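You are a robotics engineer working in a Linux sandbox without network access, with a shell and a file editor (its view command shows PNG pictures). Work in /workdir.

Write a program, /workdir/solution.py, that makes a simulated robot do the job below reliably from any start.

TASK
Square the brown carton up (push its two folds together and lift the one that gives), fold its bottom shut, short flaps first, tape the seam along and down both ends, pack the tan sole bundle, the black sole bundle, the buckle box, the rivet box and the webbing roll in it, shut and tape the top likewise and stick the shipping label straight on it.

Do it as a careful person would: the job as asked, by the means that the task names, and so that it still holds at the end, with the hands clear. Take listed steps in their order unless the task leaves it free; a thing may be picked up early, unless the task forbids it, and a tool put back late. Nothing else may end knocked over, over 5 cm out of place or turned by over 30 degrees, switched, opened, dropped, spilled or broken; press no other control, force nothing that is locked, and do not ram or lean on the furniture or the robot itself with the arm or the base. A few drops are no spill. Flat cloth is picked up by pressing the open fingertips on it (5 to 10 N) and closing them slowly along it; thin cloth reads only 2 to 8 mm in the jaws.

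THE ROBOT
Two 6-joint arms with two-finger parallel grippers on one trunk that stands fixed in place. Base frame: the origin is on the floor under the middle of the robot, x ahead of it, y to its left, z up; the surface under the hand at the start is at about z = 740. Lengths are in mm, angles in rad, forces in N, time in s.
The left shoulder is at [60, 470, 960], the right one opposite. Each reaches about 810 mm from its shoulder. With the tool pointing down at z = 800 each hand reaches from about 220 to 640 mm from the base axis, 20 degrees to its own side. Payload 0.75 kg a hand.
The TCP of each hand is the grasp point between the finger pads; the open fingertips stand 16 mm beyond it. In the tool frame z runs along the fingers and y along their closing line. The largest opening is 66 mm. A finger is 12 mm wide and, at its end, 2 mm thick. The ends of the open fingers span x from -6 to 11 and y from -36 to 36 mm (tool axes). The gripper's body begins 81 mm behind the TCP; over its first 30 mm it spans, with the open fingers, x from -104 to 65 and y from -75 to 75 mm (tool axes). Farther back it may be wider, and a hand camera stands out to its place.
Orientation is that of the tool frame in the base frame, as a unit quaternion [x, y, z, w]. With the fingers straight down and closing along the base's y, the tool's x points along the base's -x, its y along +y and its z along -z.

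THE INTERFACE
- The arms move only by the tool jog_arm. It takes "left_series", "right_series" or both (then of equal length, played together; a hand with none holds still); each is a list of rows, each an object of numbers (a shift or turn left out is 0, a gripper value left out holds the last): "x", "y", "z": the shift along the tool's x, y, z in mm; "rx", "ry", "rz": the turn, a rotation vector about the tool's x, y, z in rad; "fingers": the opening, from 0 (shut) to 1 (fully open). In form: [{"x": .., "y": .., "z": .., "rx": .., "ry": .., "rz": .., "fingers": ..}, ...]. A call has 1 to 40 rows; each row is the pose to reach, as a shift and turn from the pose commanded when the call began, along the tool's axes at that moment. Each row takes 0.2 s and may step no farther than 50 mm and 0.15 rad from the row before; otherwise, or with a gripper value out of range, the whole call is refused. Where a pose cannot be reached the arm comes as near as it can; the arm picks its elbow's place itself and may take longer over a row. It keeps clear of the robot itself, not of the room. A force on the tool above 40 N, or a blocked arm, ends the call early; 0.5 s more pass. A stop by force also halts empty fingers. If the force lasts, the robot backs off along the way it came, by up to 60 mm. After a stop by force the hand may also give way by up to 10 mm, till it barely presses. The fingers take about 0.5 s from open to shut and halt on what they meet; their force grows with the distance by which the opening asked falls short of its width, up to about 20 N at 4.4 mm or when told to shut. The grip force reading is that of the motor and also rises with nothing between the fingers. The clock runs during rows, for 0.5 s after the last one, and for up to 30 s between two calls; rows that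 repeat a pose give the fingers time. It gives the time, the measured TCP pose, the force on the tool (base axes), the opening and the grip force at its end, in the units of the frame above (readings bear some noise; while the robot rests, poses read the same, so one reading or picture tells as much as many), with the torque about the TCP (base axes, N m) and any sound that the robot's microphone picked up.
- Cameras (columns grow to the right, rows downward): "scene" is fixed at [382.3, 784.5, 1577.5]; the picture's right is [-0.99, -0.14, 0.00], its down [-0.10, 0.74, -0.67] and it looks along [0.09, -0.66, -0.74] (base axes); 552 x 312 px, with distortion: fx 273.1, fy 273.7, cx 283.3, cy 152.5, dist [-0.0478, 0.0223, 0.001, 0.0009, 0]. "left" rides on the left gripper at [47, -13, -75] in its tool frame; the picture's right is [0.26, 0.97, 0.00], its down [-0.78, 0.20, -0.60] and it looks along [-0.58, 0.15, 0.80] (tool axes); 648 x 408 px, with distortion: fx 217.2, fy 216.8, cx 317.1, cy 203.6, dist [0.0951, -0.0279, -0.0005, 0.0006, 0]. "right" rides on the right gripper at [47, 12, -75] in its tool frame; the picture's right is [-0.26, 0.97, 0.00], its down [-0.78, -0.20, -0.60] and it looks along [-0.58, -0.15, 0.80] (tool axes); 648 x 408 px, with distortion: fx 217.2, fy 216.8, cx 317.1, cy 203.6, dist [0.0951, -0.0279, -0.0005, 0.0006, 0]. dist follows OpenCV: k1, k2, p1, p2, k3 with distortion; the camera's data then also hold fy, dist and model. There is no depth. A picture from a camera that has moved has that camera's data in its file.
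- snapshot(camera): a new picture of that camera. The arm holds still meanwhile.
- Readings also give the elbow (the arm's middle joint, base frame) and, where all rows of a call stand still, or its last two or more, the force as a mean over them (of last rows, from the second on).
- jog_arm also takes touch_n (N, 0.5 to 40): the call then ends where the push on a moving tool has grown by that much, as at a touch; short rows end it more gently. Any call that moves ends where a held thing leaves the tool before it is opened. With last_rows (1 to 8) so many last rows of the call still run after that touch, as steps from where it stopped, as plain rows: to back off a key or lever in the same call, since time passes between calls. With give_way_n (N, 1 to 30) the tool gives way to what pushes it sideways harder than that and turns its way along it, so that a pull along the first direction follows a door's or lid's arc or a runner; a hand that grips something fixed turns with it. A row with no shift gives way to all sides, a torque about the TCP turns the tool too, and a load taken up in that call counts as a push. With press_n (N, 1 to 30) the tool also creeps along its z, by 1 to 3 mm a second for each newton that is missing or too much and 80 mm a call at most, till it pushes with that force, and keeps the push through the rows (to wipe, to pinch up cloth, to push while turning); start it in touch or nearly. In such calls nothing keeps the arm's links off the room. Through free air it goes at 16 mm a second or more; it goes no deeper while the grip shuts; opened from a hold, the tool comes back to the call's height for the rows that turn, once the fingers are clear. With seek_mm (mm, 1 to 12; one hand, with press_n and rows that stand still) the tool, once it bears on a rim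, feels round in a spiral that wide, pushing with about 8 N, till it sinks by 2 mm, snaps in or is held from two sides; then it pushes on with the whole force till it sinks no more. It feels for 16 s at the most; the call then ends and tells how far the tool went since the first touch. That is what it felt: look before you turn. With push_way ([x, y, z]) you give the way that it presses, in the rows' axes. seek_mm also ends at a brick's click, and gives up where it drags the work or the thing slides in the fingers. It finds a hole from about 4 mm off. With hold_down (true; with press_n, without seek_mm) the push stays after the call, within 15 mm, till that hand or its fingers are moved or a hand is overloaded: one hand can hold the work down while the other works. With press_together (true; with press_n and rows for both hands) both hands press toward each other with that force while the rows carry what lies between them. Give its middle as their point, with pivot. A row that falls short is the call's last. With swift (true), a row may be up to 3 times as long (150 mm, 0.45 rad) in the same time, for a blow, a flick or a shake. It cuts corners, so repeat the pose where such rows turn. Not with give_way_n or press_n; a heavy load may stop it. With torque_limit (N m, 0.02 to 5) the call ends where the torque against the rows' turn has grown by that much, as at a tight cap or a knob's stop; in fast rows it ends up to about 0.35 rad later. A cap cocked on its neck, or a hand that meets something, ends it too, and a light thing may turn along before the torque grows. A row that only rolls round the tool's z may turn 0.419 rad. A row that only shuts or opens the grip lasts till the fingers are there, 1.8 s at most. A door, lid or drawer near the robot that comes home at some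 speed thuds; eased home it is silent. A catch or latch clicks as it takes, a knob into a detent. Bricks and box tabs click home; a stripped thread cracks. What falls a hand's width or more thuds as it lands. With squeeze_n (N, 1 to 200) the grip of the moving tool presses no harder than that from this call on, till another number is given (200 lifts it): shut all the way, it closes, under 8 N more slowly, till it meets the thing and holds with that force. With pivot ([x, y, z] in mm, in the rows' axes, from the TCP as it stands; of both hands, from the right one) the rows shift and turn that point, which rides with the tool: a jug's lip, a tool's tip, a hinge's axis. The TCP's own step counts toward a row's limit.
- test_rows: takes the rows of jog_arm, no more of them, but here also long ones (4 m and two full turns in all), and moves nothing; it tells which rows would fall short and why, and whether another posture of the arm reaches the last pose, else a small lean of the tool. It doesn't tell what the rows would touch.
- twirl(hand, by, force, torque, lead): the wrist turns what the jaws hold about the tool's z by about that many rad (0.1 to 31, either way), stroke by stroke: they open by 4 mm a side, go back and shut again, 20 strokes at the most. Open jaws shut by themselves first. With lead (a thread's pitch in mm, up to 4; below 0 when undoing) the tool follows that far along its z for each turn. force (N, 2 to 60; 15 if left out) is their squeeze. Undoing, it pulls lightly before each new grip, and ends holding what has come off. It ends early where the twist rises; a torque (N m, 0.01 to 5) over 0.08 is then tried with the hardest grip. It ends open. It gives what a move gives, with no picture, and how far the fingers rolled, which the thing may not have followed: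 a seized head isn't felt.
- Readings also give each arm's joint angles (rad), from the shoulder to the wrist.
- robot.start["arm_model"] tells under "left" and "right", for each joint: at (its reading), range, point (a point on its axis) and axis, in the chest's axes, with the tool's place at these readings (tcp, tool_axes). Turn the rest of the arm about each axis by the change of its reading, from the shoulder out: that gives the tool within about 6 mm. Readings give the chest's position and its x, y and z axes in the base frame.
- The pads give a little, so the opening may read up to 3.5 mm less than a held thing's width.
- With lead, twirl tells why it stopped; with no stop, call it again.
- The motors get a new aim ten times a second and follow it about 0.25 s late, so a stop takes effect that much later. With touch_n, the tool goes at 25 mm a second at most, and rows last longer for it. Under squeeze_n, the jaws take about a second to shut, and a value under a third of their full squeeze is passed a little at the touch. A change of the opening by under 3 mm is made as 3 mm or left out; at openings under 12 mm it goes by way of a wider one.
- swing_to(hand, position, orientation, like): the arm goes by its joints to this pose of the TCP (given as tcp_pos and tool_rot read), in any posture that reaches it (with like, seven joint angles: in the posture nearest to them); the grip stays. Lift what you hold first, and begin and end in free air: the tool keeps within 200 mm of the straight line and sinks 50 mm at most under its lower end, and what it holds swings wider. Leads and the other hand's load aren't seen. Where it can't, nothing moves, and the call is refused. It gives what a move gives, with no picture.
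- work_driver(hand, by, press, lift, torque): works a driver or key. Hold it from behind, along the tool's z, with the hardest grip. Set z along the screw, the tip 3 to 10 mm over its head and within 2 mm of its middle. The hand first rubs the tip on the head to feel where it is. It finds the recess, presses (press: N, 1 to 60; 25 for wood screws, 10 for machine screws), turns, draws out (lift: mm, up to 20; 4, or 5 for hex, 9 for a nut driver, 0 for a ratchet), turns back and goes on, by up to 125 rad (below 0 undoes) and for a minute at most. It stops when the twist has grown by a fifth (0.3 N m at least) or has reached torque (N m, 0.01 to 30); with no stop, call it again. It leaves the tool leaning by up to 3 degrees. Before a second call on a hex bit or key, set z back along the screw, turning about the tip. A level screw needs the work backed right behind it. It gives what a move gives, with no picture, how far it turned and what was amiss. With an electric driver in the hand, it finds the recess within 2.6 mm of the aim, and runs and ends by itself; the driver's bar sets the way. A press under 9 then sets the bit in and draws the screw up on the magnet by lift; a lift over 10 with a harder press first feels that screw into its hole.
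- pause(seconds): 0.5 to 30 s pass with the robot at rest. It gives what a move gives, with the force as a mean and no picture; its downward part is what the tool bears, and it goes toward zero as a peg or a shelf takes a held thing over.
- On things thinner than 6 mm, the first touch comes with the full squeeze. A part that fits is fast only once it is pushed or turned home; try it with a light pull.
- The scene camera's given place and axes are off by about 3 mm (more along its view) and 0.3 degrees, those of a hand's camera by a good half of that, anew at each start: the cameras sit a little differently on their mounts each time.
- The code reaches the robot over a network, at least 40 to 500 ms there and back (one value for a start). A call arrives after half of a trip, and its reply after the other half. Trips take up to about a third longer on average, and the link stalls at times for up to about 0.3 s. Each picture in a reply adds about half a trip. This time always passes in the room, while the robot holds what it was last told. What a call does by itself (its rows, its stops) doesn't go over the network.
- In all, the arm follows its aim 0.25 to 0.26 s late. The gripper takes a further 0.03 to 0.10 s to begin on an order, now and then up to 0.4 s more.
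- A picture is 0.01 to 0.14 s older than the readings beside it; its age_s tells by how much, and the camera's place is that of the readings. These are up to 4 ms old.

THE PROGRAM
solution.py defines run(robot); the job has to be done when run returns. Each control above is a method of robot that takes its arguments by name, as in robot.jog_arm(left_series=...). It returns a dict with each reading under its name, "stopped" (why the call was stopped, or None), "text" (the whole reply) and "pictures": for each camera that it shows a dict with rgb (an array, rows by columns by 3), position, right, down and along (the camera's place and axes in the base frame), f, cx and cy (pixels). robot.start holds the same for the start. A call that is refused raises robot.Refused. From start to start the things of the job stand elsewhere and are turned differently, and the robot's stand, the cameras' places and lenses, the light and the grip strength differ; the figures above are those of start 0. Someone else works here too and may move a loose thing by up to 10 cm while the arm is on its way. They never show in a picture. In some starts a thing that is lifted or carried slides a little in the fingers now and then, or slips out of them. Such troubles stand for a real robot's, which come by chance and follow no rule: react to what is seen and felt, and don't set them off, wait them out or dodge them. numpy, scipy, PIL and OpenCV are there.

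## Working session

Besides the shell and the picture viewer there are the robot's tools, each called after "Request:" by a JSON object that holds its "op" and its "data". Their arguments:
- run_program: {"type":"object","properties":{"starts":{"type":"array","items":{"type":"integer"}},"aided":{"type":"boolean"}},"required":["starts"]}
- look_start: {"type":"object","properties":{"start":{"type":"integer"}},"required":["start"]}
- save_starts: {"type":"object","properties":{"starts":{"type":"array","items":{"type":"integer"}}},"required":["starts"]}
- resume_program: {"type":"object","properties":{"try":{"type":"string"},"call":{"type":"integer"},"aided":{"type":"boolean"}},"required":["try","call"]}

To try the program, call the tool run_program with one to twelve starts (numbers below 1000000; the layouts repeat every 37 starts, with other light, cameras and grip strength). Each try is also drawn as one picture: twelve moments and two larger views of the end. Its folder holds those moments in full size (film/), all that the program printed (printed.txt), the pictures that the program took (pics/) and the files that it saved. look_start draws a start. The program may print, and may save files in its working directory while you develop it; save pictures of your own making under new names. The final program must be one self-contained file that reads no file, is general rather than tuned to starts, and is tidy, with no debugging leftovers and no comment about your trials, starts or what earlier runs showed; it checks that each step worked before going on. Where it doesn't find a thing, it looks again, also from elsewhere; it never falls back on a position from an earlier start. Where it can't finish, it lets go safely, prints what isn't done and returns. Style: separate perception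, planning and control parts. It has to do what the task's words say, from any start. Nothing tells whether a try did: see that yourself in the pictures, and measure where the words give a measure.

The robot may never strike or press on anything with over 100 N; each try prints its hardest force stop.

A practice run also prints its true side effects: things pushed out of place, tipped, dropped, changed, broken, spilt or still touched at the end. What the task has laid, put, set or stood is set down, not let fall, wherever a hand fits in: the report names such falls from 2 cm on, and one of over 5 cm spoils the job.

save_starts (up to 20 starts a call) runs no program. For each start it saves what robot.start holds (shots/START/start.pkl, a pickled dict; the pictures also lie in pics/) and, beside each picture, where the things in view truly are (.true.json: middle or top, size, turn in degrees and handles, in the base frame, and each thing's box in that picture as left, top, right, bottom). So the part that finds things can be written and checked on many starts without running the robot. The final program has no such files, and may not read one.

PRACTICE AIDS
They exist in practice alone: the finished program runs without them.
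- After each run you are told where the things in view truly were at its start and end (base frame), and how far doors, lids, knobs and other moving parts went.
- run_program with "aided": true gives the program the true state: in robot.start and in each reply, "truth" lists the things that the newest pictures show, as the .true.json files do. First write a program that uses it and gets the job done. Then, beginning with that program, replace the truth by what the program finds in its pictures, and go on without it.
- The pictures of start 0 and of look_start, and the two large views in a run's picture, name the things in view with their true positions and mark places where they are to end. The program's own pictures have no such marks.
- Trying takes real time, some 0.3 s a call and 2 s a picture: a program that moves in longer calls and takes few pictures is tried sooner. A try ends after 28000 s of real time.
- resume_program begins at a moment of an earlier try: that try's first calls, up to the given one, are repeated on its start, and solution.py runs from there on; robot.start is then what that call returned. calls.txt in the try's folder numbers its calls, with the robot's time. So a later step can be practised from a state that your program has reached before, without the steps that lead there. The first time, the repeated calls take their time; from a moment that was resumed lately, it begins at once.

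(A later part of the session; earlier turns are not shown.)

```bash
cd /workdir && cat src/control.py && cat src/dev.py
```

```text
# ======================================================================
# Control: soft arms made to follow poses
# ======================================================================

FRICTION_BAND = vec(0.005, 0.010, 0.008, 0.003, 0.0023, 0.005)
SAG = np.array([[0, 0, 0, 0], [0.0165, 0.010, 0.0024, 0], [0, 0.0098, 0.0022, 0],
                [0, 0, 0.009, 0], [0, 0, 0.005, 0], [0, 0, 0, 0]])
COMPLIANCE = vec(0.0105, 0.0035, 0.003, 0.022, 0.0125, 0.012)
LOADS = {'gun': (4.0, (-130, 45, 0)), 'label': (0.0, (0, 0, 0))}
ROW_TIME, ROW_SHIFT, ROW_TURN, LONGEST_SHIFT, LONGEST_TURN = 0.2, 32.0, 0.10, 46.0, 0.14


def in_steps(ways, step, turn, least=1, about=TIP):
    """Equally long lists of poses, filled in alike so that no step is longer than given."""
    filled = {side: way[:1] for side, way in ways.items()}
    for k in range(len(next(iter(ways.values()))) - 1):
        gaps = np.array([as_six(inv(way[k]) @ way[k + 1]) for way in ways.values()])
        count = max(least, int(np.ceil(max(np.linalg.norm(gaps[:, :3], axis=1).max() / step,
                                           np.linalg.norm(gaps[:, 3:], axis=1).max() / turn))))
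        for side, way in ways.items():
            filled[side] += [between(way[k], way[k + 1], i / count, about) for i in range(1, count + 1)]
    return filled


def row(change, fingers):
    values = dict(zip(('x', 'y', 'z', 'rx', 'ry', 'rz'), as_six(change).tolist()))
    return values if fingers is None else {**values, 'fingers': float(np.clip(fingers / 66.0, 0, 1))}


class Arm:
    """One arm: turns wanted tool poses into commands that allow for sag and joint friction."""

    def __init__(self, side, reading):
        self.side = side
        self.offset = np.zeros(6)
        self.bias = np.zeros(6)
        self.way = np.zeros(6)
        self.push = np.zeros(3)
        self.goal = None
        self.carry()
        self.read(reading)
        self.rejoin()

    def read(self, reading):
        self.q = np.delete(reading[self.side + '_joint angles'], 2)
        self.force = np.array(reading[self.side + '_wrist_force'])
        self.width = reading[self.side + '_grip_width']

    def sag(self, q):
        """How far the joints yield to gravity, to the load and to the push that the hand is to give."""
        axes, points, links = joint_axes(self.side, q)
        torque = (np.cross(axes, place(links[3], self.push_at) - points) @ self.push
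                  + np.cross(axes, place(links[3], self.weight_at) - points)[:, 2] * self.weight) / 1000
        return (SAG * gravity_levers(self.side, q)).sum(1) - COMPLIANCE * torque

    @property
    def pose(self):
        """Where the tool is believed to be."""
        return forward(self.side, self.q + self.offset)

    @property
    def lag(self):
        """How far the fingertips are from where they were sent."""
        return tip_of(self.pose) - tip_of(self.goal)

    def boxes(self):
        """Boxes round the arm and what it holds."""
        return (hand_boxes(self.pose, self.width) + limb_solids(self.side, self.q)[:2]
                + [place(self.pose, box) for box in self.load])

    def carry(self, name=None, held=np.eye(4)):
        """Tell what the hand has taken where it is now, and that thing's pose in the tool's frame."""
        self.holds, self.held, self.taken_at = name, held, self.goal
        self.weight, middle = LOADS.get(name, (1.5 * bool(name), (0, 0, 18)))
        self.weight_at, self.push_at = place(held, middle), held[:3, 3] if name == 'gun' else vec(0, 0, TIP)

    @property
    def load(self):
        return boxes_of(self.holds, self.held) if self.holds else []

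    def rejoin(self, command=None):
        """Take the present place as the goal, as after a stop."""
        self.goal, self.q_goal = self.pose, self.q.copy()
        self.command = forward(self.side, self.aim(self.q)) if command is None else command
        self.push = np.zeros(3)

    def aim(self, q):
        """The joint command that brings the readings to q."""
        return q - self.sag(q) + FRICTION_BAND * self.way + self.bias

    def postures(self, poses):
        """The joint readings to aim for along a list of poses."""
        q, found = self.q_goal + self.offset, []
        for T in poses:
            after = nearest_posture(self.side, T, q)
            if after is None or joint_margin(after) < 0.03 or np.abs(after - q).max() > 0.9:
                raise Trouble(f'the {self.side} arm cannot reach {np.round(T[:3, 3])}')
            q = after
            found.append(q - self.offset)
        return found

    def commands(self, poses, pushes):
        """The poses to command, beginning with the present command, for the hand to pass through these."""
        found = [self.command]
        for T, q, self.push in zip(poses, self.postures(poses), pushes):
            self.way = np.clip(self.way + (q - self.q_goal) / 0.0015, -1, 1)
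            self.goal, self.q_goal, self.command = T, q, forward(self.side, self.aim(q))
            found.append(self.command)
        return found

    def correct(self, offset, base):
        """From now on take the joints to stand this much beyond their readings, and the shoulder to be at `base`."""
        self.command = base @ inv(STANDS[self.side]) @ self.command
        self.offset, STANDS[self.side] = offset, base
        self.goal = forward(self.side, self.q_goal + offset)

    def learn(self, gain):
        """Fold the error left after a move through free air into later commands."""
        self.bias += gain * np.clip(self.q_goal - self.q, -0.05, 0.05) * (np.abs(self.way) == 1)
        self.q_goal = self.q.copy()


class Rig:
    """Both arms and the cameras."""

    def __init__(self, robot):
        self.robot = robot
        self.arms = {side: Arm(side, robot.start) for side in SIDE}
        self.eyes = Eyes(self.arms)
        self.reply = robot.start
        self.bench = None
        self.set_down = {}

    def take(self, reply):
        self.reply = reply
        for arm in self.arms.values():
            arm.read(reply)

    def look(self, camera):
        return self.eyes.view(camera, self.robot.snapshot(camera=camera)['pictures'][camera])

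    def calibrate(self, views, things, reaches):
        """Fit the errors of the arms and cameras to views of some things; returns the poses of those."""
        things = self.eyes.calibrate(views, things, reaches)
        for side, arm in self.arms.items():
            error = self.eyes.errors[side]
            arm.correct(np.radians(error[Eyes.JOINTS]), stand(side, error[Eyes.STAND]))
        return things

    def play(self, tracks, fingers=None, push=None, **options):
        """Run equally long lists of poses, one row each.

        `push` gives, for a hand, the force that it is to exert by the last row, or one for each row."""
        fingers = fingers if isinstance(fingers, dict) else dict.fromkeys(tracks, fingers)
        for side, track in tracks.items():
            self.arms[side].postures(track)
        ways = {}
        for side, track in tracks.items():
            arm = self.arms[side]
            wanted = np.array((push or {}).get(side, arm.push), float)
            ways[side] = arm.commands(track, wanted if wanted.ndim == 2 else np.linspace(arm.push, wanted, len(track) + 1)[1:])
        ways = in_steps(ways, LONGEST_SHIFT, LONGEST_TURN, about=0)
        for first in range(0, len(next(iter(ways.values()))) - 1, 40):
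            series = {side + '_series': [row(inv(way[first]) @ T, fingers.get(side)) for T in way[first + 1:first + 41]]
                      for side, way in ways.items()}
            try:
                self.take(self.robot.jog_arm(**series, **options))
            except self.robot.Refused as refusal:
                for side, way in ways.items():
                    self.arms[side].rejoin(way[first])
                raise Trouble(f'a move was refused: {refusal}')
            stopped = self.reply['stopped'] or ('short of its goal' if 'out of reach' in self.reply['text'] else None)
            if stopped:
                for side in tracks:
                    arm = self.arms[side]
                    arm.rejoin(forward(side, arm.q) if 'now the measured one' in self.reply['text'] else None)
                raise Trouble(f'a move was stopped: {stopped}')

    def move(self, left=None, right=None, speed=160.0, free=False, fingers=None, rows=1, push=None, **options):
        """Go through waypoints with one hand or both in step; `free` says that nothing is touched at the end."""
        ways = {side: way if isinstance(way, list) else [way]
                for side, way in (('left', left), ('right', right)) if way is not None}
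        count = max(len(way) for way in ways.values())
        ways = {side: [self.arms[side].goal] + way + way[-1:] * (count - len(way)) for side, way in ways.items()}
        step = min(ROW_SHIFT, speed * ROW_TIME)
        change = max([np.linalg.norm(force - self.arms[side].push) for side, force in (push or {}).items()], default=0)
        ways = in_steps(ways, step, min(ROW_TURN, step / 100), max(rows, int(change / count / 3) + 1))
        self.play({side: way[1:] for side, way in ways.items()}, fingers, push, **options)
        for side in ways if free else ():
            self.arms[side].learn(0.7)

    def go(self, side, way, **options):
        self.move(**{side: way}, **options)

    def travel(self, side, T, fingers=None):
        """Go round all that is known to a pose in free air."""
        arm, other = self.arms[side], self.arms[OTHER[side]]
        widths = arm.width, arm.width if fingers is None else fingers
        shapes = [thinned(np.concatenate([hand_points(np.eye(4), width)] + [skin(box, 12.0) for box in arm.load]), 12.0)
                  for width in widths]
        out, rest = route(side, arm.q_goal + arm.offset, posture(side, T), shapes, self.bench.obstacles() + other.boxes())
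        if abs(widths[0] - widths[1]) > 4 and len(out) > 2:
            self.follow(side, out)
            self.follow(side, rest, fingers)
        else:
            self.follow(side, out + rest[1:], fingers)
        arm.learn(0.7)

    def follow(self, side, way, fingers=None):
        """Pass through postures at an even pace."""
        poses = [forward(side, q) for q in way]
        steps = np.array([as_six(inv(A) @ B) for A, B in zip(poses, poses[1:])])
        rows = np.r_[0, np.cumsum(np.maximum(np.linalg.norm(steps[:, :3], axis=1) / ROW_SHIFT,
                                             np.linalg.norm(steps[:, 3:], axis=1) / ROW_TURN))]
        times = np.linspace(0, rows[-1], int(rows[-1]) + 2)[1:]
        track = [forward(side, q) for q in np.column_stack([np.interp(times, rows, joint) for joint in np.transpose(way)])]
        self.play({side: track}, fingers, {side: np.zeros((len(track), 3))})

    def settle(self, *sides):
        """Work off the remaining error of hands that hang free."""
        for _ in range(3):
            late = [side for side in sides if np.linalg.norm(self.arms[side].lag) > 1.5]
            if not late:
                break
            self.move(**{side: self.arms[side].goal for side in late}, free=True)

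    def rehearse(self, starts, ends, tolerance=1.0, speed=25.0):
        """Repeat a short approach through free air, correcting it each time, until it ends at the right height."""
        for _ in range(5):
            self.move(**{side: [starts[side], ends[side]] for side in ends}, speed=speed)
            if all(abs(self.arms[side].lag[2]) < tolerance for side in ends):
                break
            for side in ends:
                self.arms[side].learn(0.9)

    def wait(self, seconds):
        self.take(self.robot.pause(seconds=seconds))

    def grip(self, squeeze=200.0, **widths):
        """Open or shut hands and wait until the fingers have come to rest."""
        for _ in range(4):
            before = {side: self.arms[side].width for side in widths}
            self.take(self.robot.jog_arm(**{side + '_series': [row(np.eye(4), width)] * 2 for side, width in widths.items()},
                                         squeeze_n=squeeze))
            if all(min(abs(self.arms[side].width - value) for value in (before[side], widths[side] or -9)) < 1.5 for side in widths):
                break


import pickle, os, sys, copy, time, traceback
np.set_printoptions(precision=1, suppress=True, linewidth=250)
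RESUME, MOCK, AID, UNTIL, main = None, False, False, 99, None
T0 = time.time()
def log(*a):
    line = f'{spy.n:4d} {spy.t:4.0f}s {(time.time() - T0) / 60:4.1f}m ' + ' '.join(map(str, a))
    if MOCK == 2: print(line)
    open('log.txt', 'a').write(line + '\n')
def say(*a):
    log(*a)
    if MOCK != 2: print(spy.n, *a)
class Spy:
    """dev proxy: counts calls, logs replies and state"""
    def __init__(s, robot):
        s.r = robot; s.Refused = robot.Refused; s.start = robot.start; s.n = 0; s.t = 0; s.truth = {}; s.log = []; s.rig = None; s.now = {}; s.tag = ''; s.shear = 2.0
    def see(s, r, name):
        s.now = {t['name']: t for t in r.get('truth', [])}; s.t = r.get('t', s.t)
        held = [{'gun': 'red tape gun', 'label': 'shipping label'}.get(a.holds, a.holds) for a in s.rig.arms.values()] if s.rig else []
        for n, t in s.now.items():
            if n in s.truth and n not in held and not n.startswith('brown') and 'centre' in t and not (s.rig.bench and n in s.rig.bench.packed):
                d = np.subtract(t['centre'], s.truth[n]['centre'])
                if np.linalg.norm(d) > 4: log('   MOVED', n, d, t['centre'], t['yaw'], t['tilt'])
        s.truth.update(s.now)
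        if MOCK: return
        pics = r.get('pictures', {})
        for c, p in pics.items(): cv2.imwrite(f'p{s.n:03d}_{c}.png', np.ascontiguousarray(p['rgb'][:, :, ::-1]))
        e = {k: v for k, v in r.items() if k != 'pictures'}
        e['cams'] = {c: {k: v for k, v in p.items() if k != 'rgb'} for c, p in pics.items()}
        s.log.append(dict(n=s.n, name=name, tag=s.tag, reply=e, state=state() if s.rig and (pics or name != 'snapshot') else None))
        extra = [l for l in r.get('text', '').split('\n') if not l.startswith(('t:', 'left_', 'right_', 'chest', 'left joints', 'right joints', 'taken'))]
        extra = [l for l in extra if l and not (l.startswith('stops so far') and not r['stopped'])]
        if extra and name != 'start': log('   !!', ' / '.join(extra)[:230])
    def __getattr__(s, name):
        def call(**kw):
            r = getattr(s.r, name)(**kw); s.n += 1; s.see(r, name); return r
        return call
def plain(c): return (type(c).__name__, c.x, c.y, c.yaw, c.shear, c.legs, dict(c.flaps))
def unplain(p): return globals()[p[0]](*p[1:])
def state():
    b = g.bench and dict(g.bench.__dict__, views=None, seen_at=None, carton=plain(g.bench.carton), last_seen=plain(g.bench.last_seen))
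    return copy.deepcopy(dict(bench=b, arms={h: a.__dict__ for h, a in g.arms.items()}, eyes={k: v for k, v in g.eyes.__dict__.items() if k != 'arms'}, stands=STANDS))
def restore(g, st):
    for h, d in st['arms'].items(): g.arms[h].__dict__.update(copy.deepcopy(d))
    g.eyes.__dict__.update(st['eyes']); STANDS.update(st['stands'])
    if st['bench']:
        g.bench = object.__new__(Bench); g.bench.__dict__.update(copy.deepcopy(st['bench']), carton=unplain(st['bench']['carton']), last_seen=unplain(st['bench']['last_seen']))
def mark(name):
    if not MOCK: pickle.dump(dict(n=spy.n, state=state(), truth=spy.truth, step=spy.step), open(f'mark_{name}.pkl', 'wb')); pickle.dump(spy.log, open('log.pkl', 'wb'))
def show(*sides, tag=''):
    log(tag, *[f'{h[0]} tip{tip_of(a.pose).round().astype(int)} lag{a.lag.round().astype(int)} F{a.force.round().astype(int)} w{a.width:.0f}' for h in sides for a in [g.arms[h]]])
def ang(T=None):
    for n, t in (spy.now if T is None else T).items():
        if n.endswith(('left wall', 'right wall')): return t['now']
        if n.endswith('back wall'): return 180 - t['now']
    return -1
def tcarton(T=None):
    """true carton frame from truth entries"""
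    T = spy.now if T is None else T
    a = ang(T)
    if a < 0: a = spy.shear
    spy.shear = a
    fl = {(n.split()[3], n.split()[2]): t['now'] for n, t in T.items() if n.endswith('flap')}
    pl = carton_plates(a, fl); A, B, U, V = [], [], [], []
    ys = dict(front=(0, 1, 0), left=(0, -cos(a), sin(a)), back=(0, -1, 0), right=(0, cos(a), -sin(a)))
    for n, t in T.items():
        w = n.split()
        if n == 'brown carton': A.append(pl['front'].mean(0)); B.append(t['centre'])
        elif n.endswith('wall') and w[0] == 'brown': A.append(pl[w[2]].mean(0)); B.append(t['centre']); U.append((-1, 0, 0)); V.append(t['axis'])
        elif n.endswith('flap'): A.append(pl[w[3], w[2]].mean(0)); B.append(t['centre']); U.append(vec(*ys[w[2]]) * (1 if w[3] == 'bottom' else -1)); V.append(t['axis'])
    if len(A) < 2: return None
    A, B = np.array(A), np.array(B, float)
    M = (B - B.mean(0)).T @ (A - A.mean(0)) + 3000 * np.array(V).T @ np.array(U)
    u, _, vt = np.linalg.svd(M); Rm = u @ np.diag([1, 1, np.linalg.det(u @ vt)]) @ vt
    return frame(Rm, B.mean(0) - Rm @ A.mean(0))
def tbox(T=None):
    """carton from truth"""
    C = tcarton(T)
    if C is None: return None
    a = spy.shear; m = place(C, tube_middle(a)); up = 'bottom' if C[2, 0] < 0 else 'top'
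    if abs(C[2, 0]) < 0.7: c = Tube(*C[:2, 3], heading(C), a); c.tilt = np.degrees(np.arccos(min(1, C[2, 2]))); c.up = C[2, 3] - 740; return c
    fl = {n.split()[2]: t['now'] for n, t in spy.truth.items() if n.endswith(up + ' flap')}
    yaw = np.degrees(np.arctan2(C[1, 1], C[0, 1])); fl = {**dict.fromkeys(WALLS, 0.0), **fl}
    if up == 'top': fl = dict(fl, front=fl['back'], back=fl['front']); a = 180 - a
    if abs(wrap(yaw - 70)) > 90: yaw = wrap(yaw + 180); fl = dict(front=fl['back'], back=fl['front'], left=fl['right'], right=fl['left'])
    c = Carton(m[0], m[1], yaw, a, up == 'bottom', fl); c.tilt = np.degrees(np.arccos(min(1, abs(C[2, 0])))); c.up = m[2] - c.middle[2]; return c
def tell(c):
    if c is None: return '-'
    return (f"{'T' if isinstance(c, Tube) else 'L' if c.legs else 'U'} {c.x:.0f},{c.y:.0f} h{c.yaw:.1f} sh{c.shear:.0f} " + ('' if isinstance(c, Tube) else ' '.join(f'{k[0]}{c.flaps[k]:.0f}' for k in WALLS))
            + (f' tilt{c.tilt:.0f} up{c.up:.0f}' if hasattr(c, 'tilt') and (c.tilt > 1.5 or abs(c.up) > 2) else ''))
def tthing(n, T=None):
    t = (spy.truth if T is None else T).get({'gun': 'red tape gun', 'label': 'shipping label'}.get(n, n))
    if t is None: return None
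    if n == 'gun': return level(*t['centre'][:2], t['yaw'], 778) @ shift(141, -50, 0)
    return level(*t['centre'][:2], t['yaw'] + 90, t['centre'][2] - (GOODS[n][2] / 2 if n in GOODS else 0))
def off(n, A):
    B = tthing(n)
    if A is None or B is None: return 'none' if A is None else f'{A[:3, 3].round()} {heading(A):.0f}'
    at = (-141, 50, 0) if n == 'gun' else (0, 0, 0)
    return np.r_[place(A, at) - place(B, at), 0 if 'roll' in n else wrap(heading(A) - heading(B), 180)].round().astype(int).tolist()
def pg():
    """believed and true roller place in the rim frame"""
    L, b = g.arms['left'], g.bench.carton
    U = L.pose @ L.held; t = spy.now.get('red tape gun'); B = inv(b.rim) @ U
    s = f'   roller {B[:3,3].round()} lean {np.degrees(np.arctan2(-B[0,0],-B[2,0])):.0f} lag{(inv(b.rim)[:3,:3]@(U[:3,3]-(L.goal@L.held)[:3,3])).round()} F{(inv(b.rim)[:3,:3]@L.force).round()} w{L.width:.1f}'
    c = tbox()
    if t and c:
        c0, h = (place(inv(c.rim), p) for p in (t['centre'], t['handles'][0])); d = h - c0; l = np.degrees(np.arctan2(d[0], d[2]) - np.arctan2(18, 93))
        s += f" TRUE {(c0-gun_at(0,0,l)[:3,:3]@(-141,50,0)).round()} lean {l:.0f} {tell(c)}"
    log(s)
def wrapped(name, before=None, after=None, owner=None):
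    f = getattr(owner, name) if owner else globals()[name]
    def w(*a, **k):
        if before: before(*a, **k)
        r = f(*a, **k)
        if after:
            r2 = after(r, *a, **k); r = r if r2 is None else r2
        return r
    setattr(owner, name, w) if owner else globals().__setitem__(name, w)
def instrument():
    for n in ('shift_flat open_tube stand_carton bend fold_short_flap fold_long_flaps flip pick_up put_back put_in peel_label lay_label wipe_label recover look_for').split():
        def before(rig, *a, n=n, **k):
            spy.tag = n; mark(f'{spy.n}'); log('>', n, *[x if isinstance(x, (str, tuple)) else tell(x) for x in a if isinstance(x, (str, tuple, Carton))])
        wrapped(n, before, lambda r, *a, **k: None if MOCK else log('  done', tell(tbox())))
    wrapped('plan_flip', None, lambda r, b, c, goal: log('   flip to', tell(goal), r[1], f'{r[2]:.2f}'))
    for n in ('choose_both', 'choose_hand'):
        wrapped(n, None, lambda r, *a, **k: log('   chose', str(r if isinstance(r, dict) else r[0])[:110]) if 'array' not in str(r if isinstance(r, dict) else r[0]) else None)
    if MOCK: return
    def found(r, views, expected):
        t = tbox(); log(f'  SEEN {tell(r[0])} ({r[1]:.2f}) TRUE {tell(t)}')
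        if t and AID:
            c = r[0]; e = [np.hypot(c.x - t.x, c.y - t.y) / 8, abs(wrap(c.yaw - t.yaw)) / 4, abs(c.shear - t.shear) / 8] + [abs(c.flaps[k] - t.flaps[k]) / 8 for k in LONG] + [(c.flaps[k] > 50) != (t.flaps[k] > 50) for k in SHORT]
            if max(e) >= 1 or r[1] <= 0.55 or type(c) != type(t) or c.legs != t.legs: say('AIDED carton'); return t, 1.0
    wrapped('find_carton', None, found)
    def refined(r, views, n, T, *a):
        log('  refine', n, off(n, r), 'from', off(n, T))
    wrapped('refine', None, refined)
    wrapped('card_share', None, lambda r, view, c: log(f'   share {view.camera} {r:.2f}', tell(tbox()) if view.camera == 'scene' else ''))
    wrapped('roll', None, lambda *a, **k: pg(), Taping)
    wrapped('grip', None, lambda r, rig, *a, **k: show(*[h for h in SIDE if h in k], tag='   grip'), Rig)
    wrapped('wait', None, lambda r, rig, *a: show(*SIDE, tag='   held ' + tell(tbox())), Rig)
    def calibrated(r, rig, *a):
        t = tbox(spy.truth); F = r['flat'] @ shift(y=80)
        log('  cal', *[f'{n[:5]}{off(n, T)}' for n, T in r.items() if n in BELONGS['left'] + BELONGS['right']], f'flat {F[:2,3]} {heading(F):.1f} TRUE {tell(t)} edge {r["edge"][0,3]:.0f}')
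    wrapped('calibrate', None, calibrated, Rig)
def run(robot):
    global g, spy
    spy = Spy(robot); g = Rig(spy); spy.step = 0; spy.see(robot.start, 'start'); spy.rig = g; instrument()
    if RESUME:
        m = pickle.load(open(f'/workdir/runs/{RESUME[0]}/mark_{RESUME[1]}.pkl', 'rb'))
        restore(g, m['state']); spy.n, spy.step, spy.truth = m['n'], m['step'], dict(m['truth'], **({} if MOCK else spy.truth))
        if 'left_joint angles' not in g.reply: g.reply = dict(g.reply, t=-1)
    if MOCK: robot.adopt(g)
    try:
        if main: return main()
        for spy.step in range(spy.step, min(UNTIL, len(STEPS))):
            what, step = STEPS[spy.step]; log('==', spy.step, what); mark(f's{spy.step}')
            def logged(rig, again):
                try: step(rig, again)
                except Trouble as e:
                    log('TROUBLE', e, [f.name for f in traceback.extract_tb(sys.exc_info()[2]) if f.name not in ('w', 'logged', 'expect')]); print(spy.n, end=' '); raise
            if not carry_out(g, logged, 1 if MOCK else 4): say('GAVE UP', what); break
        else: say('finished')
        if g.bench and UNTIL > 20: carry_out(g, clear_hands)
    except Trouble as e: say('TROUBLE', e)
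    finally:
        log('end'); mark('end')
def why(side, poses, obstacles, width, tips=0):
    for k, T in enumerate(poses):
        f = inverse(side, T); st = np.linalg.norm(T[:3, 3] - HAND * T[:3, 2] - shoulder(side))
        boxes = obstacles[k] if isinstance(obstacles[0], list) else obstacles; P = hand_points(T, width, tips)
        gs = [gap(P, [b]) for b in boxes]; j = int(np.argmin(gs)); i = int(np.argmin([gap(p[None], [boxes[j]]) for p in P]))
        print(f'  {side[0]}{k} st{st:.0f}', np.degrees(f[0]).round() if f else None, f'gap {gs[j]:.0f} box{j}', boxes[j].mean(0).round(), 'hand pt', place(inv(T), P[i]).round())
def explain():
    """print why the options of the last failed choice fail"""
    f = best_of; fails = []
    def w(side, options, poses_of, obstacles, width, tips=0.0):
        r = f(side, options, poses_of, obstacles, width, tips)
        if r[0] is None:
            o = max(options, key=lambda o: ease(side, poses_of(o), obstacles, width, tips, -9))
            fails.append((spy.n, ease(side, poses_of(o), obstacles, width, tips, -9), str(o)[:60].replace('\n', ''), side, poses_of(o), obstacles, width, tips))
        return r
    globals()['best_of'] = w
    def tell_why(*a):
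        for side in SIDE:
            last = [x for x in fails if x[0] == fails[-1][0] and x[3] == side]
            if last: x = max(last, key=lambda x: x[1]); print(' option', x[2]); why(*x[3:])
    wrapped('recover', tell_why)
```

```bash
cd /workdir && cat src/plan.py
```

```text
# ======================================================================
# Planning: clearances and hand poses
# ======================================================================

def skin(solid, spacing):
    """Points on the edges and diagonals of a convex solid."""
    pairs = [(a, b) for a in range(len(solid)) for b in range(a)]
    return np.concatenate([np.linspace(solid[a], solid[b], int(np.linalg.norm(solid[a] - solid[b]) / spacing) + 2)
                           for a, b in pairs])


FINGER_SKIN = thinned(skin(finger_solids(np.eye(4), 0)[0], 4.0), 5.0)
BODY_SKIN = thinned(np.concatenate([skin(solid, 9.0) for solid in hand_solids(np.eye(4), 0)[2:]]), 10.0)


def hand_points(T, width, tips=0.0):
    """Points all over a hand, leaving out the last `tips` mm of the fingers."""
    finger = FINGER_SKIN[FINGER_SKIN[:, 2] <= TIP - tips] + vec(0, width / 2, 0)
    return place(T, np.concatenate([finger, finger * vec(1, -1, 1), BODY_SKIN]))


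def gap(points, boxes, enough=60.0):
    """The least distance from some points to some boxes, up to `enough`; below zero inside."""
    low, high, least = points.min(axis=0) - enough, points.max(axis=0) + enough, enough
    for box in boxes:
        if np.all(box.max(axis=0) > low) and np.all(box.min(axis=0) < high):
            edges = box[[4, 2, 1]] - box[0]
            size = np.sqrt((edges ** 2).sum(axis=1))
            beyond = np.abs((edges / size[:, None]) @ (points - box.mean(axis=0)).T) - size[:, None] / 2
            least = min(least, (np.sqrt((np.maximum(beyond, 0) ** 2).sum(axis=0)) + np.minimum(beyond.max(axis=0), 0)).min())
    return least


def hand_boxes(T, width):
    """Boxes that enclose a hand."""
    return hand_solids(T, width)[2:] + [block(T, (-12, -width / 2 - 10, -15), (16, width / 2 + 10, TIP)),
                                        block(T, (-16, -width / 2 - 28, -80), (30, width / 2 + 28, -15))]


def ease(side, poses, obstacles, width, tips=0.0, beat=0.0):
    """How comfortably an arm takes these poses in turn: 1 with room to spare, below 0 not at all.

    `obstacles` is a list of boxes, or one such list for each pose.  The search ends once it cannot beat `beat`."""
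    least, q = 1.0, None
    for T in poses:
        found = inverse(side, T)
        if not found:
            return -np.inf
        q = found[0] if q is None else q + wrap(found[0] - q, 2 * np.pi)
        stretch = np.linalg.norm(T[:3, 3] - HAND * T[:3, 2] - shoulder(side))
        least = min(least, (REACH - stretch) / 20, joint_margin(q) / 0.25 - 0.2, q[4] / 0.25 - 0.3)
    for k, T in enumerate(poses):
        if least > beat:
            boxes = obstacles[k] if obstacles and isinstance(obstacles[0], list) else obstacles
            least = min(least, gap(hand_points(T, width, tips), boxes, 12) / 12)
    return least


def best_of(side, options, poses_of, obstacles, width, tips=0.0):
    """The first option whose poses are comfortable, or else the most comfortable one, and its comfort."""
    best, most = None, 0.0
    for option in options:
        comfort = ease(side, poses_of(option), obstacles, width, tips, most)
        if comfort > most:
            best, most = option, comfort
        if most >= 1:
            break
    return best, most


def choose(side, options, poses_of, obstacles, width, tips=0.0, what='do that'):
    best, _ = best_of(side, options, poses_of, obstacles, width, tips)
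    expect(best is not None, f'the {side} hand has no room to {what}')
    return best


def choose_hand(options, poses_of, obstacles, width, what):
    """The hand that is more comfortable with one of its options, and that option."""
    found = {side: best_of(side, options[side], poses_of, obstacles, width) for side in options}
    side = max(found, key=lambda side: found[side][1])
    expect(found[side][0] is not None, f'neither hand has room to {what}')
    return side, found[side][0]


def best_pair(shares, poses_of, obstacles, widths, tips=0.0):
    """An option for each hand such that they also keep clear of each other, and their comfort.

    Each of `shares` gives both hands a list of options; `obstacles` is a list of boxes for each pose."""
    best, most = None, 0.0
    for options, first in ((options, first) for options in shares for first in SIDE):
        one, comfort = best_of(first, options[first], poses_of, obstacles, widths[first], tips)
        if comfort > most:
            both = [boxes + hand_boxes(T, widths[first] + 16) for boxes, T in zip(obstacles, poses_of(one))]
            two, other = best_of(OTHER[first], options[OTHER[first]], poses_of, both, widths[OTHER[first]], tips)
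            if min(comfort, other) > most:
                best, most = {first: one, OTHER[first]: two}, min(comfort, other)
        if most >= 0.9:
            break
    return best, most


def choose_both(shares, poses_of, obstacles, widths, tips=0.0, what='do that'):
    best, _ = best_pair(shares, poses_of, obstacles, widths, tips)
    expect(best is not None, f'the hands have no room to {what}')
    return best


FOREARM_SKIN = thinned(skin(block(np.eye(4), (-32, -48, 0), (32, 48, FOREARM + 30)), 20.0), 25.0)


def home(side):
    """A pose high above the hand's own board, out of the other one's way."""
    return tool((330, 380 * SIDE[side], 1050), (0.1, 0, -1), (-1, 0, 0))


def straight(side, q, T):
    """Joint angles that take the hand straight from q to a pose, or None."""
    start, way = forward(side, q), [q]
    count = int(np.linalg.norm(T[:3, 3] - start[:3, 3]) / 15) + 1
    for k in range(1, count + 1):
        after = nearest_posture(side, between(start, T, k / count), way[-1])
        if after is None or joint_margin(after) < 0.05 or np.abs(after - way[-1]).max() > 0.4:
            return None
        way.append(after)
    return way


def route(side, start, end, shapes, obstacles, room=24.0):
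    """Joint angles along a clear way between two postures: a straight way out, and the rest.

    `shapes` are the points that ride with the tool at the start and at the end."""
    def clearance(q, shape):
        _, fore, _, hand = chain(side, q)
        return min(gap(place(hand, shape), obstacles, room), gap(place(fore, FOREARM_SKIN), obstacles, room))

    def exits(q, shape):
        T, least = forward(side, q), min(clearance(q, shape), 12) - 3
        inward = unit((shoulder(side) - T[:3, 3]) * (1, 1, 0))
        ways = [straight(side, q, shift(*(inward * near + vec(0, 0, up))) @ T @ shift(z=-back))
                for back, up, near in ((0, 0, 0), (0, 45, 0), (45, 0, 0), (0, 100, 0), (100, 0, 0), (50, 100, 0),
                                       (0, 70, 70), (0, 170, 0), (0, 170, 90), (0, 20, 110), (0, 260, 60))]
        ways = [(way, clearance(way[-1], either)) for way in ways if way and all(clearance(q, shape) >= least for q in way[::2])]
        return [(way, margin) for way, margin in ways if margin >= least]

    def sweep(a, b):
        return np.abs(a - b) @ vec(450, 450, 400, 150, 220, 90)

    def clear(a, b, at_a, at_b):
        length = sweep(a, b)
        shares = np.linspace(0, 1, int(length / 25) + 2)
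        return all(clearance(a + (b - a) * s, either) >= min(room, at_a + 0.1 * s * length, at_b + 0.1 * (1 - s) * length) - 3
                   for s in shares[np.argsort(np.arange(len(shares)) % 4, kind='stable')])

    def cost(plan):
        out, via, back, at_a, at_b = plan
        stops = [start, out[-1], *via, back[-1], end]
        return sum(map(sweep, stops, stops[1:])) + 25 * (2 * room - at_a - at_b)

    if clearance(end, shapes[1]) < 0:
        raise Trouble(f'the {side} hand has no room at {np.round(forward(side, end)[:3, 3])}')
    either = thinned(np.concatenate(shapes), 12.0)
    vias = [[], [posture(side, home(side))], [posture(side, shift(-40, -SIDE[side] * 130, 90) @ home(side))]]
    outs, backs, tried = exits(start, shapes[0]), exits(end, shapes[1]), {}
    plans = [(out, via, back, at_a, at_b) for out, at_a in outs for back, at_b in backs for via in vias]
    for out, via, back, at_a, at_b in sorted(plans, key=cost):
        stops, margins = [out[-1], *via, back[-1]], [at_a, *[room] * len(via), at_b]
        for leg in zip(stops, stops[1:], margins, margins[1:]):
            key = np.r_[leg[0], leg[1]].tobytes()
            tried[key] = tried[key] if key in tried else clear(*leg)
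            if not tried[key]:
                break
        else:
            across = [q for a, b in zip(stops, stops[1:]) for q in np.linspace(a, b, int(sweep(a, b) / 15) + 2)[1:]]
            return out, out[-1:] + across + back[-2::-1]
    raise Trouble(f'the {side} hand finds no clear way to {np.round(forward(side, end)[:3, 3])}')


def leaning(side, x, y, z, tilt, towards, yaw):
    """A pose of the left hand, or its mirror image for the right one; at yaw 0 the camera is on the robot's side."""
    s = SIDE[side]
    return tool((x, s * y, z), (sin(tilt) * cos(towards), s * sin(tilt) * sin(towards), -cos(tilt)), (-cos(yaw), -s * sin(yaw), 0))


def lookout(side, target, distance, elevation, azimuth, obstacles, load=()):
    """A pose whose camera sees a target over the fingers from about that way; the azimuth is mirrored for the right hand."""
    s = SIDE[side]
    sight = inv(tool((47, -13 * s, -75), (-0.32, 0.08 * s, 1), (1, 0, 0), 0))
    options = [tool(target + distance * way, -way, -vec(cos(roll), s * sin(roll), 0), 0) @ sight
               for up, aside in ((0, 0), (0, 20), (0, -20), (12, 0), (12, 40), (-12, 20), (12, -40), (25, 60), (-25, 60))
               for way in [vec(cos(elevation + up) * cos(azimuth + aside), s * cos(elevation + up) * sin(azimuth + aside),
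                               sin(elevation + up))]
               for roll in (0, 45, -45, 90, -90, 135, -135)]
    options = [T for T in options if not load or gap(place(T, np.concatenate([skin(box, 30.0) for box in load])), obstacles) > 25]
    return choose(side, options, lambda T: [T, T @ shift(z=25)], obstacles, 66, what='look from')


DOWN = tool((0, 0, 0), (0, 0, -1), (-1, 0, 0))


def pointings(tilts):
    """Ways to point the fingers down, the more upright ones first, as poses with the fingertips at the origin."""
    return [rz(towards) @ ry(-tilt) @ rz(roll) @ DOWN
            for tilt in tilts for towards in range(0, 360, 30) for roll in range(0, 360, 45)]


def touching(pointing, point, normal, off=0.0, finger=0.0):
    """A pointing, moved so that the fingertip at the tool's y = `finger` stands `off` before a point of a surface.

    The normal points into the surface."""
    corners = place(pointing, [(x, finger + y, TIP) for x in (-6, 11) for y in ((0, 2 * np.sign(finger)) if finger else (-2, 2))])
    depth = corners @ normal
    leading = np.average(corners, axis=0, weights=np.exp(depth / 2))
    return shift(*(point - leading - normal * (depth.max() - leading @ normal + off))) @ pointing


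def pressing(carton, name, angle, pointing, way=1, along=0.0, radius=60.0, off=0.0, width=0.0):
    """A hand that pushes on a flap's outer face (way 1) or inner face (-1), and the direction of that push.

    A shut hand pushes with its fingertips, an open one straddles the flap and pushes with one pad."""
    F, T = carton.crease(name) @ ry(angle), rz(carton.yaw) @ pointing
    normal, point = way * F[:3, 0], place(F, (-way * CARD / 2, along, radius))
    if not width:
        return touching(T, point, normal, off), normal
    sign = way * np.sign(T[:3, 1] @ carton.crease(name)[:3, 0])
    T, facing = touching(T, point, normal, 0, -sign * width / 2), sign * T[:3, 1]
    past_edge = (place(T, (0, -sign * width / 2, TIP)) - point - (FLAP - radius) * F[:3, 2]) @ facing
    return shift(*(-facing * max(past_edge, 0) - normal * off)) @ T, normal


def astride(tilts=(30, 45, 15), rolls=(0, 15, -15, 30, -30)):
    """Pointings that close across the seam and lean along it."""
    return [rx(roll) @ ry(way * tilt) @ tool((0, 0, 0), (0, 0, -1), (camera, 0, 0))
            for roll in rolls for tilt in tilts for way in (1, -1) for camera in (1, -1)]


DIAGONAL = np.degrees(np.arctan2(WIDTH + 2 * CARD, LENGTH + 2 * CARD))


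def straddle(side, shear, tilt, camera, swivel, off=0.0):
    """An open hand with a pad on either side of an upright corner, in a frame whose x runs along the carton's diagonal."""
    corner = (LENGTH / 2 + CARD + WIDTH / 2 * cos(shear), WIDTH / 2 + CARD, 0)
    wall = 2 * (DIAGONAL + swivel)
    return (rz(90 + 90 * SIDE[side] - DIAGONAL) @ shift(*np.negative(corner)) @ rz(DIAGONAL + swivel)
            @ shift(33 * sin(wall) - off - max(11 * camera * sin(tilt), -6 * camera * sin(tilt)), 33 * cos(wall))
            @ ry(tilt) @ tool((0, 0, 0), (1, 0, 0), (0, 0, camera)))


def flipping(carton, stage, option, off=0.0):
    """A hand on its corner while the carton's diagonal has a pose and the carton is rolled about it."""
    (diagonal, roll), (side, way, camera, tilts, swivel) = stage, option
    return diagonal @ rx(way * roll) @ straddle(side, carton.shear, np.interp(roll, (0, 180), tilts), camera, swivel, off)


def plan_flip(bench, carton, goal):
    """The stages of turning the carton over, an option for each hand, and their comfort."""
    start = carton.rim @ shift(z=-63) @ rz(DIAGONAL)
    end = level(goal.x, goal.y, goal.yaw - DIAGONAL, TABLE_Z + 63 + CARD / 2)
    high = [level(*A[:2, 3], heading(A), 935) for A in (start, end)]
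    stages = ([(between(start, high[0], share, 0), 0) for share in (0, 0.5)]
              + [(between(*high, k ** 2 / 36, 0), 30 * k) for k in range(7)]
              + [(between(high[1], end, share, 0), 180) for share in (0.25, 0.5, 1)])
    body = [place(inv(start), plate) for plate in carton.solids()]
    shares = [{side: [(side, way, camera, tilts, swivel) for swivel in (0, -8, 8) for camera in (1, -1)
                      for tilts in ((25, -35), (15, -40), (35, -40), (35, -30))] for side in SIDE} for way in (1, -1)]
    obstacles = [bench.obstacles('carton') + [place(A @ rx(roll), plate) for plate in body] * (roll % 180 == 0)
                 for A, roll in stages]
    return stages, *best_pair(shares, lambda option: [flipping(carton, stage, option, 18) for stage in stages], obstacles,
                              dict.fromkeys(SIDE, 66))


def hook(side, point, tilt, swivel=0.0, lean=0.0, width=66.0):
    """In the carton's frame: the hand whose outer finger lays its pad's edge against the fold on that side."""
    s = SIDE[side]
    T = rx(-s * lean) @ rz(s * swivel) @ tool((0, 0, 0), (0, -s * sin(tilt), -cos(tilt)), (-1, 0, 0))
    return shift(*point) @ T @ shift(y=-s * width / 2)


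def edge_hook(side, flat, turn, along, lean, off=0.0):
    """A hook on one of the flat carton's edges: a fold at turn 0, the flaps' ends at 90."""
    T = ry(lean) @ hook(side, (0, 0, 0), 11)
    lowest = place(T, [(x, SIDE[side] * 33, TIP) for x in (-6, 11)])[:, 2].min()
    half = FLAT_SIZE[turn % 180 == 0] / 2
    height = 7 if turn % 180 == 0 and SIDE[side] * cos(turn) < 0 else 2.5
    return flat.frame @ shift(y=-WIDTH / 2) @ rz(turn) @ shift(along, SIDE[side] * (half + off), height - lowest) @ T


def opening_stage(C, shear, heights, slide, back_off=-1.5):
    """Both hooks for a tube opened to `shear`, slid to the right by `slide` times its shrinking, and the diagonal."""
    y = -slide * WIDTH * (1 - cos(shear))
    swivel, lean = np.interp(shear, (10, 16), (0, -90)), np.interp(shear, (12, 40, 90), (0, 5, 50))
    left = hook('left', (-10, y + LENGTH / 2 + CARD * sin(shear) - 6 * sin(swivel) * cos(lean) + back_off,
                         heights[0] + 4 * sin(lean)), 15, swivel, lean)
    right = hook('right', (-10, y - LENGTH / 2 - WIDTH * cos(shear) - back_off,
                           heights[1] + WIDTH * (sin(shear) - sin(2)) - np.interp(shear, (20, 70), (0, 10))),
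                 np.interp(shear, (20, 70), (15, 25)))
    return C @ left, C @ right, C[:3, :3] @ unit((0, LENGTH + WIDTH * cos(shear), -WIDTH * sin(shear)))


def notch(C, shear):
    """The right hook in the fold that it has lifted."""
    return C @ hook('right', (-10, -LENGTH / 2 - WIDTH * cos(shear), CARD + WIDTH * sin(shear)), np.interp(shear, (96, 134), (20, 35)))


def towards_end(carton, name, end):
    """The sign of the way along a flap's crease that leads to the named wall."""
    return np.sign(place(inv(carton.crease(name)), carton.crease(end)[:3, 3])[1])


def flap_grips(carton, name, end, along, radius, tilts):
    """Poses, in a long flap's own frame, that pinch it towards one end and lean that way."""
    way = towards_end(carton, name, end)
    return [tool((0, way * along, radius), (0, -way * sin(tilt), -cos(tilt)), (0, way * camera, 0))
            for tilt in tilts for camera in (1, -1)]


def on_flap(carton, name, grip, angle=None):
    """The hand's pose for a grip on a flap that stands at an angle, or as it is."""
    return carton.crease(name) @ ry(carton.flaps[name] if angle is None else angle) @ grip


def wedge(carton, across, tilt, camera, height):
    """An open hand in the gap between the short flaps, closing along the seam."""
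    return carton.rim @ shift(0, across, height) @ rx(-tilt) @ tool((0, 0, 0), (0, 0, -1), (0, camera, 0))


def carried(start, goal, share, sideways=None):
    """The carton part of the way to another place, turning about its middle; the way along y may have its own share."""
    x, y, _ = start.middle + vec(share, share if sideways is None else sideways, 0) * (goal.middle - start.middle)
    return start.placed(x, y, start.yaw + share * wrap(goal.yaw - start.yaw))


def sliding_way(start, goal):
    """Stages of the flat carton that keep it away from the goods on its right for as long as possible."""
    early = goal.middle[1] > start.middle[1]
    return [carried(start, goal, share, np.clip(6 * share - (0 if early else 5), 0, 1))
            for share in (0, 0.08, 0.17, 0.33, 0.5, 0.67, 0.83, 0.92, 1)]


def free_place(bench, carton, spot, room=8.0):
    """The carton as near to a spot (x, y, yaw) as the table's edge and the other things allow."""
    others = [board_solid(side, T) for side, T in bench.boards.items()] + bench.things(*bench.packed)
    shape = np.concatenate([skin(plate, 25.0) for plate in carton.placed(0, 0, spot[2]).solids()])
    shape = thinned(shape[shape[:, 2] < LABEL_Z], 10.0)
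    for x, y in sorted(patch(spot, 130, 5.0).reshape(-1, 2), key=lambda place: np.hypot(*(place - spot[:2]))):
        if x > bench.edge[0, 3] + (110 if isinstance(carton, Tube) else 66) and gap(shape + (x, y, 0), others) > room:
            return carton.placed(x, y, spot[2])
    raise Trouble('there is no room for the carton on the table')


def hook_room(bench, flat):
    """How much room the things on the boards leave for the hooks at both folds of the flat carton."""
    hooks = opening_stage(flat.frame, flat.shear, (2, 8.5), 0, 0)[:2]
    return min(gap(hand_points(T, 66), bench.things()) for T in hooks)


def opening_place(bench, flat):
    """Where the flat carton is to be shifted next on its way to a place where it can be opened and taken up."""
    if abs(flat.yaw) > 25:
        return free_place(bench, flat, (400, flat.middle[1], np.sign(flat.yaw) * max(12, abs(flat.yaw) - 60)), 2)
    middle = np.mean([T[1, 3] for T in bench.boards.values()])
    return max((free_place(bench, flat, (455, middle + aside, 0), 2) for aside in range(-45, 20, 8)),
               key=lambda there: min(hook_room(bench, there), 16) - abs(there.middle[1] - flat.middle[1]) / 50)


def folding_place(bench, carton):
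    return free_place(bench, carton, (380, -45, 90))


def taping_place(bench, carton):
    return free_place(bench, carton.changed(dict.fromkeys(WALLS, 60.0)), (385, -18, 45))


ROLLER = 12.0
GUN_GRIP = tool((-172, 33, -12), (sin(35), 0, -cos(35)), (1, 0, 0))


def gun_at(along, height, lean):
    """In the rim's frame: the gun with its roller there and its handle leaning forward."""
    return shift(along, 0, height) @ ry(lean) @ frame(np.column_stack([(0, 0, -1), (-1, 0, 0), (0, 1, 0)]), 0)


GRIP_DEPTH = 13.0

# The soles lie crosswise at the ends and the boxes between them, which leaves room to bend the short flaps well in.
# Along and across the seam, height above the floor, height of letting go, and rolls of the hand to choose from.
SLOTS = {'tan sole bundle': (61, 0, 0, 0, (16, 19, 13)), 'black sole bundle': (-58, 0, 0, 0, (-16, -19, -13)),
         'buckle box': (0, -34, 0, 6, (0,)), 'rivet box': (0, 42, 0, 8, (0,)), 'webbing roll': (0, -20, 36, 1, (0,))}


def slot(carton, name):
    along, across, height, _, _ = SLOTS[name]
    return level(carton.x, carton.y, carton.yaw, TABLE_Z + 2 * CARD) @ level(along, across, -90, height)


def way_in(carton, name, grip, turn, roll, pitch):
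    """The hand's way down into the carton with one of the goods, which it holds with `grip` in that thing's frame."""
    (length, width, _), goal = GOODS[name], slot(carton, name)
    lift = max(SLOTS[name][3], abs(sin(roll)) * width / 2 + abs(sin(pitch)) * length / 2)
    put = shift(z=lift) @ goal @ rx(roll) @ ry(pitch) @ rz(-turn) @ grip
    inward = shift(*(carton.rim[:3, 3] - goal[:3, 3]) * (0.2, 0.2, 0))
    return [inward @ shift(z=140) @ put, inward @ shift(z=55) @ put, shift(z=15) @ put, put]


def attitudes(name):
    """The turns, rolls and pitches with which one of the goods may be set down."""
    length, width, _ = GOODS[name]
    return [(turn, roll, pitch) for pitch in (0, 12, 22)[:3 if length < 100 else 1] for roll in SLOTS[name][4]
            for turn in ((0, 180) if length > width else range(0, 360, 30))]


def packing_grip(bench, name, carton):
    """How to take one of the goods with room both where it lies and in the carton, and the comfort of that.

    The way is told by how the jaws will cant the thing, and by the grip in the thing's frame."""
    def poses(option):
        attitude, cant, grip = option
        take = bench.places[name] @ cant @ grip
        return [take, shift(z=50) @ take, *way_in(carton, name, grip, *attitude)[2::-1]]

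    options = [(attitude, shift(z=20 * abs(sin(cant))) @ rx(cant),
                rz(attitude[0]) @ shift(off_middle, 0, GOODS[name][2] - GRIP_DEPTH) @ ry(-lean) @ DOWN)
               for cant in (0, 9, -9) for off_middle in (0, 10, -10)[:1 if cant else 3] for lean in (0, 7, -7, 15, 22, 29, 36)
               for attitude in attitudes(name)]
    option, comfort = best_of('right', sorted(options, key=lambda option: option[0][2]), poses,
                              bench.obstacles(name, 'carton') + carton.solids(), GOODS[name][1] + 8, 8)
    return option and option[1:], comfort


def packing_place(bench):
    """A place for the carton at which both soles can be taken up beside it and set down in it."""
    splayed = Carton(0, 0, 0, legs=False, flaps={'front': -41, 'back': -41})
    best, most = folding_place(bench, splayed), 0.0
    for x in (380, 355, 330):
        nearest = free_place(bench, splayed, (x, -45, 90))
        for there in (nearest.changed(y=nearest.y + aside) for aside in (0, 10, 20, 30) if most < 0.4):
            comfort = min([packing_grip(bench, name, there)[1] for name in bench.places if 'sole' in name], default=1)
            best, most = max((best, most), (there, comfort), key=lambda found: found[1])
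    return best.changed(dict.fromkeys(WALLS, 0.0))


def packing_way(bench, name, grip):
    ways = [way_in(bench.carton, name, grip, *attitude) for attitude in attitudes(name)]
    return choose('right', ways, lambda way: way[2::-1], bench.obstacles(), GOODS[name][1] + 8, 8, f'put the {name} in')


LABEL_GRIP = shift(13 - LABEL_SIZE[0] / 2) @ rz(-35) @ ry(12) @ tool((0, 0, 0), (1, 0, 0), (0, 1, 0))
LABEL_ACROSS = 41.0


def label_at(carton, along, height, pitch):
    """The hand that holds the label with its gripped end there, in the rim's frame."""
    return carton.rim @ shift(along, LABEL_ACROSS, height) @ ry(pitch) @ shift(LABEL_SIZE[0] / 2) @ LABEL_GRIP
```

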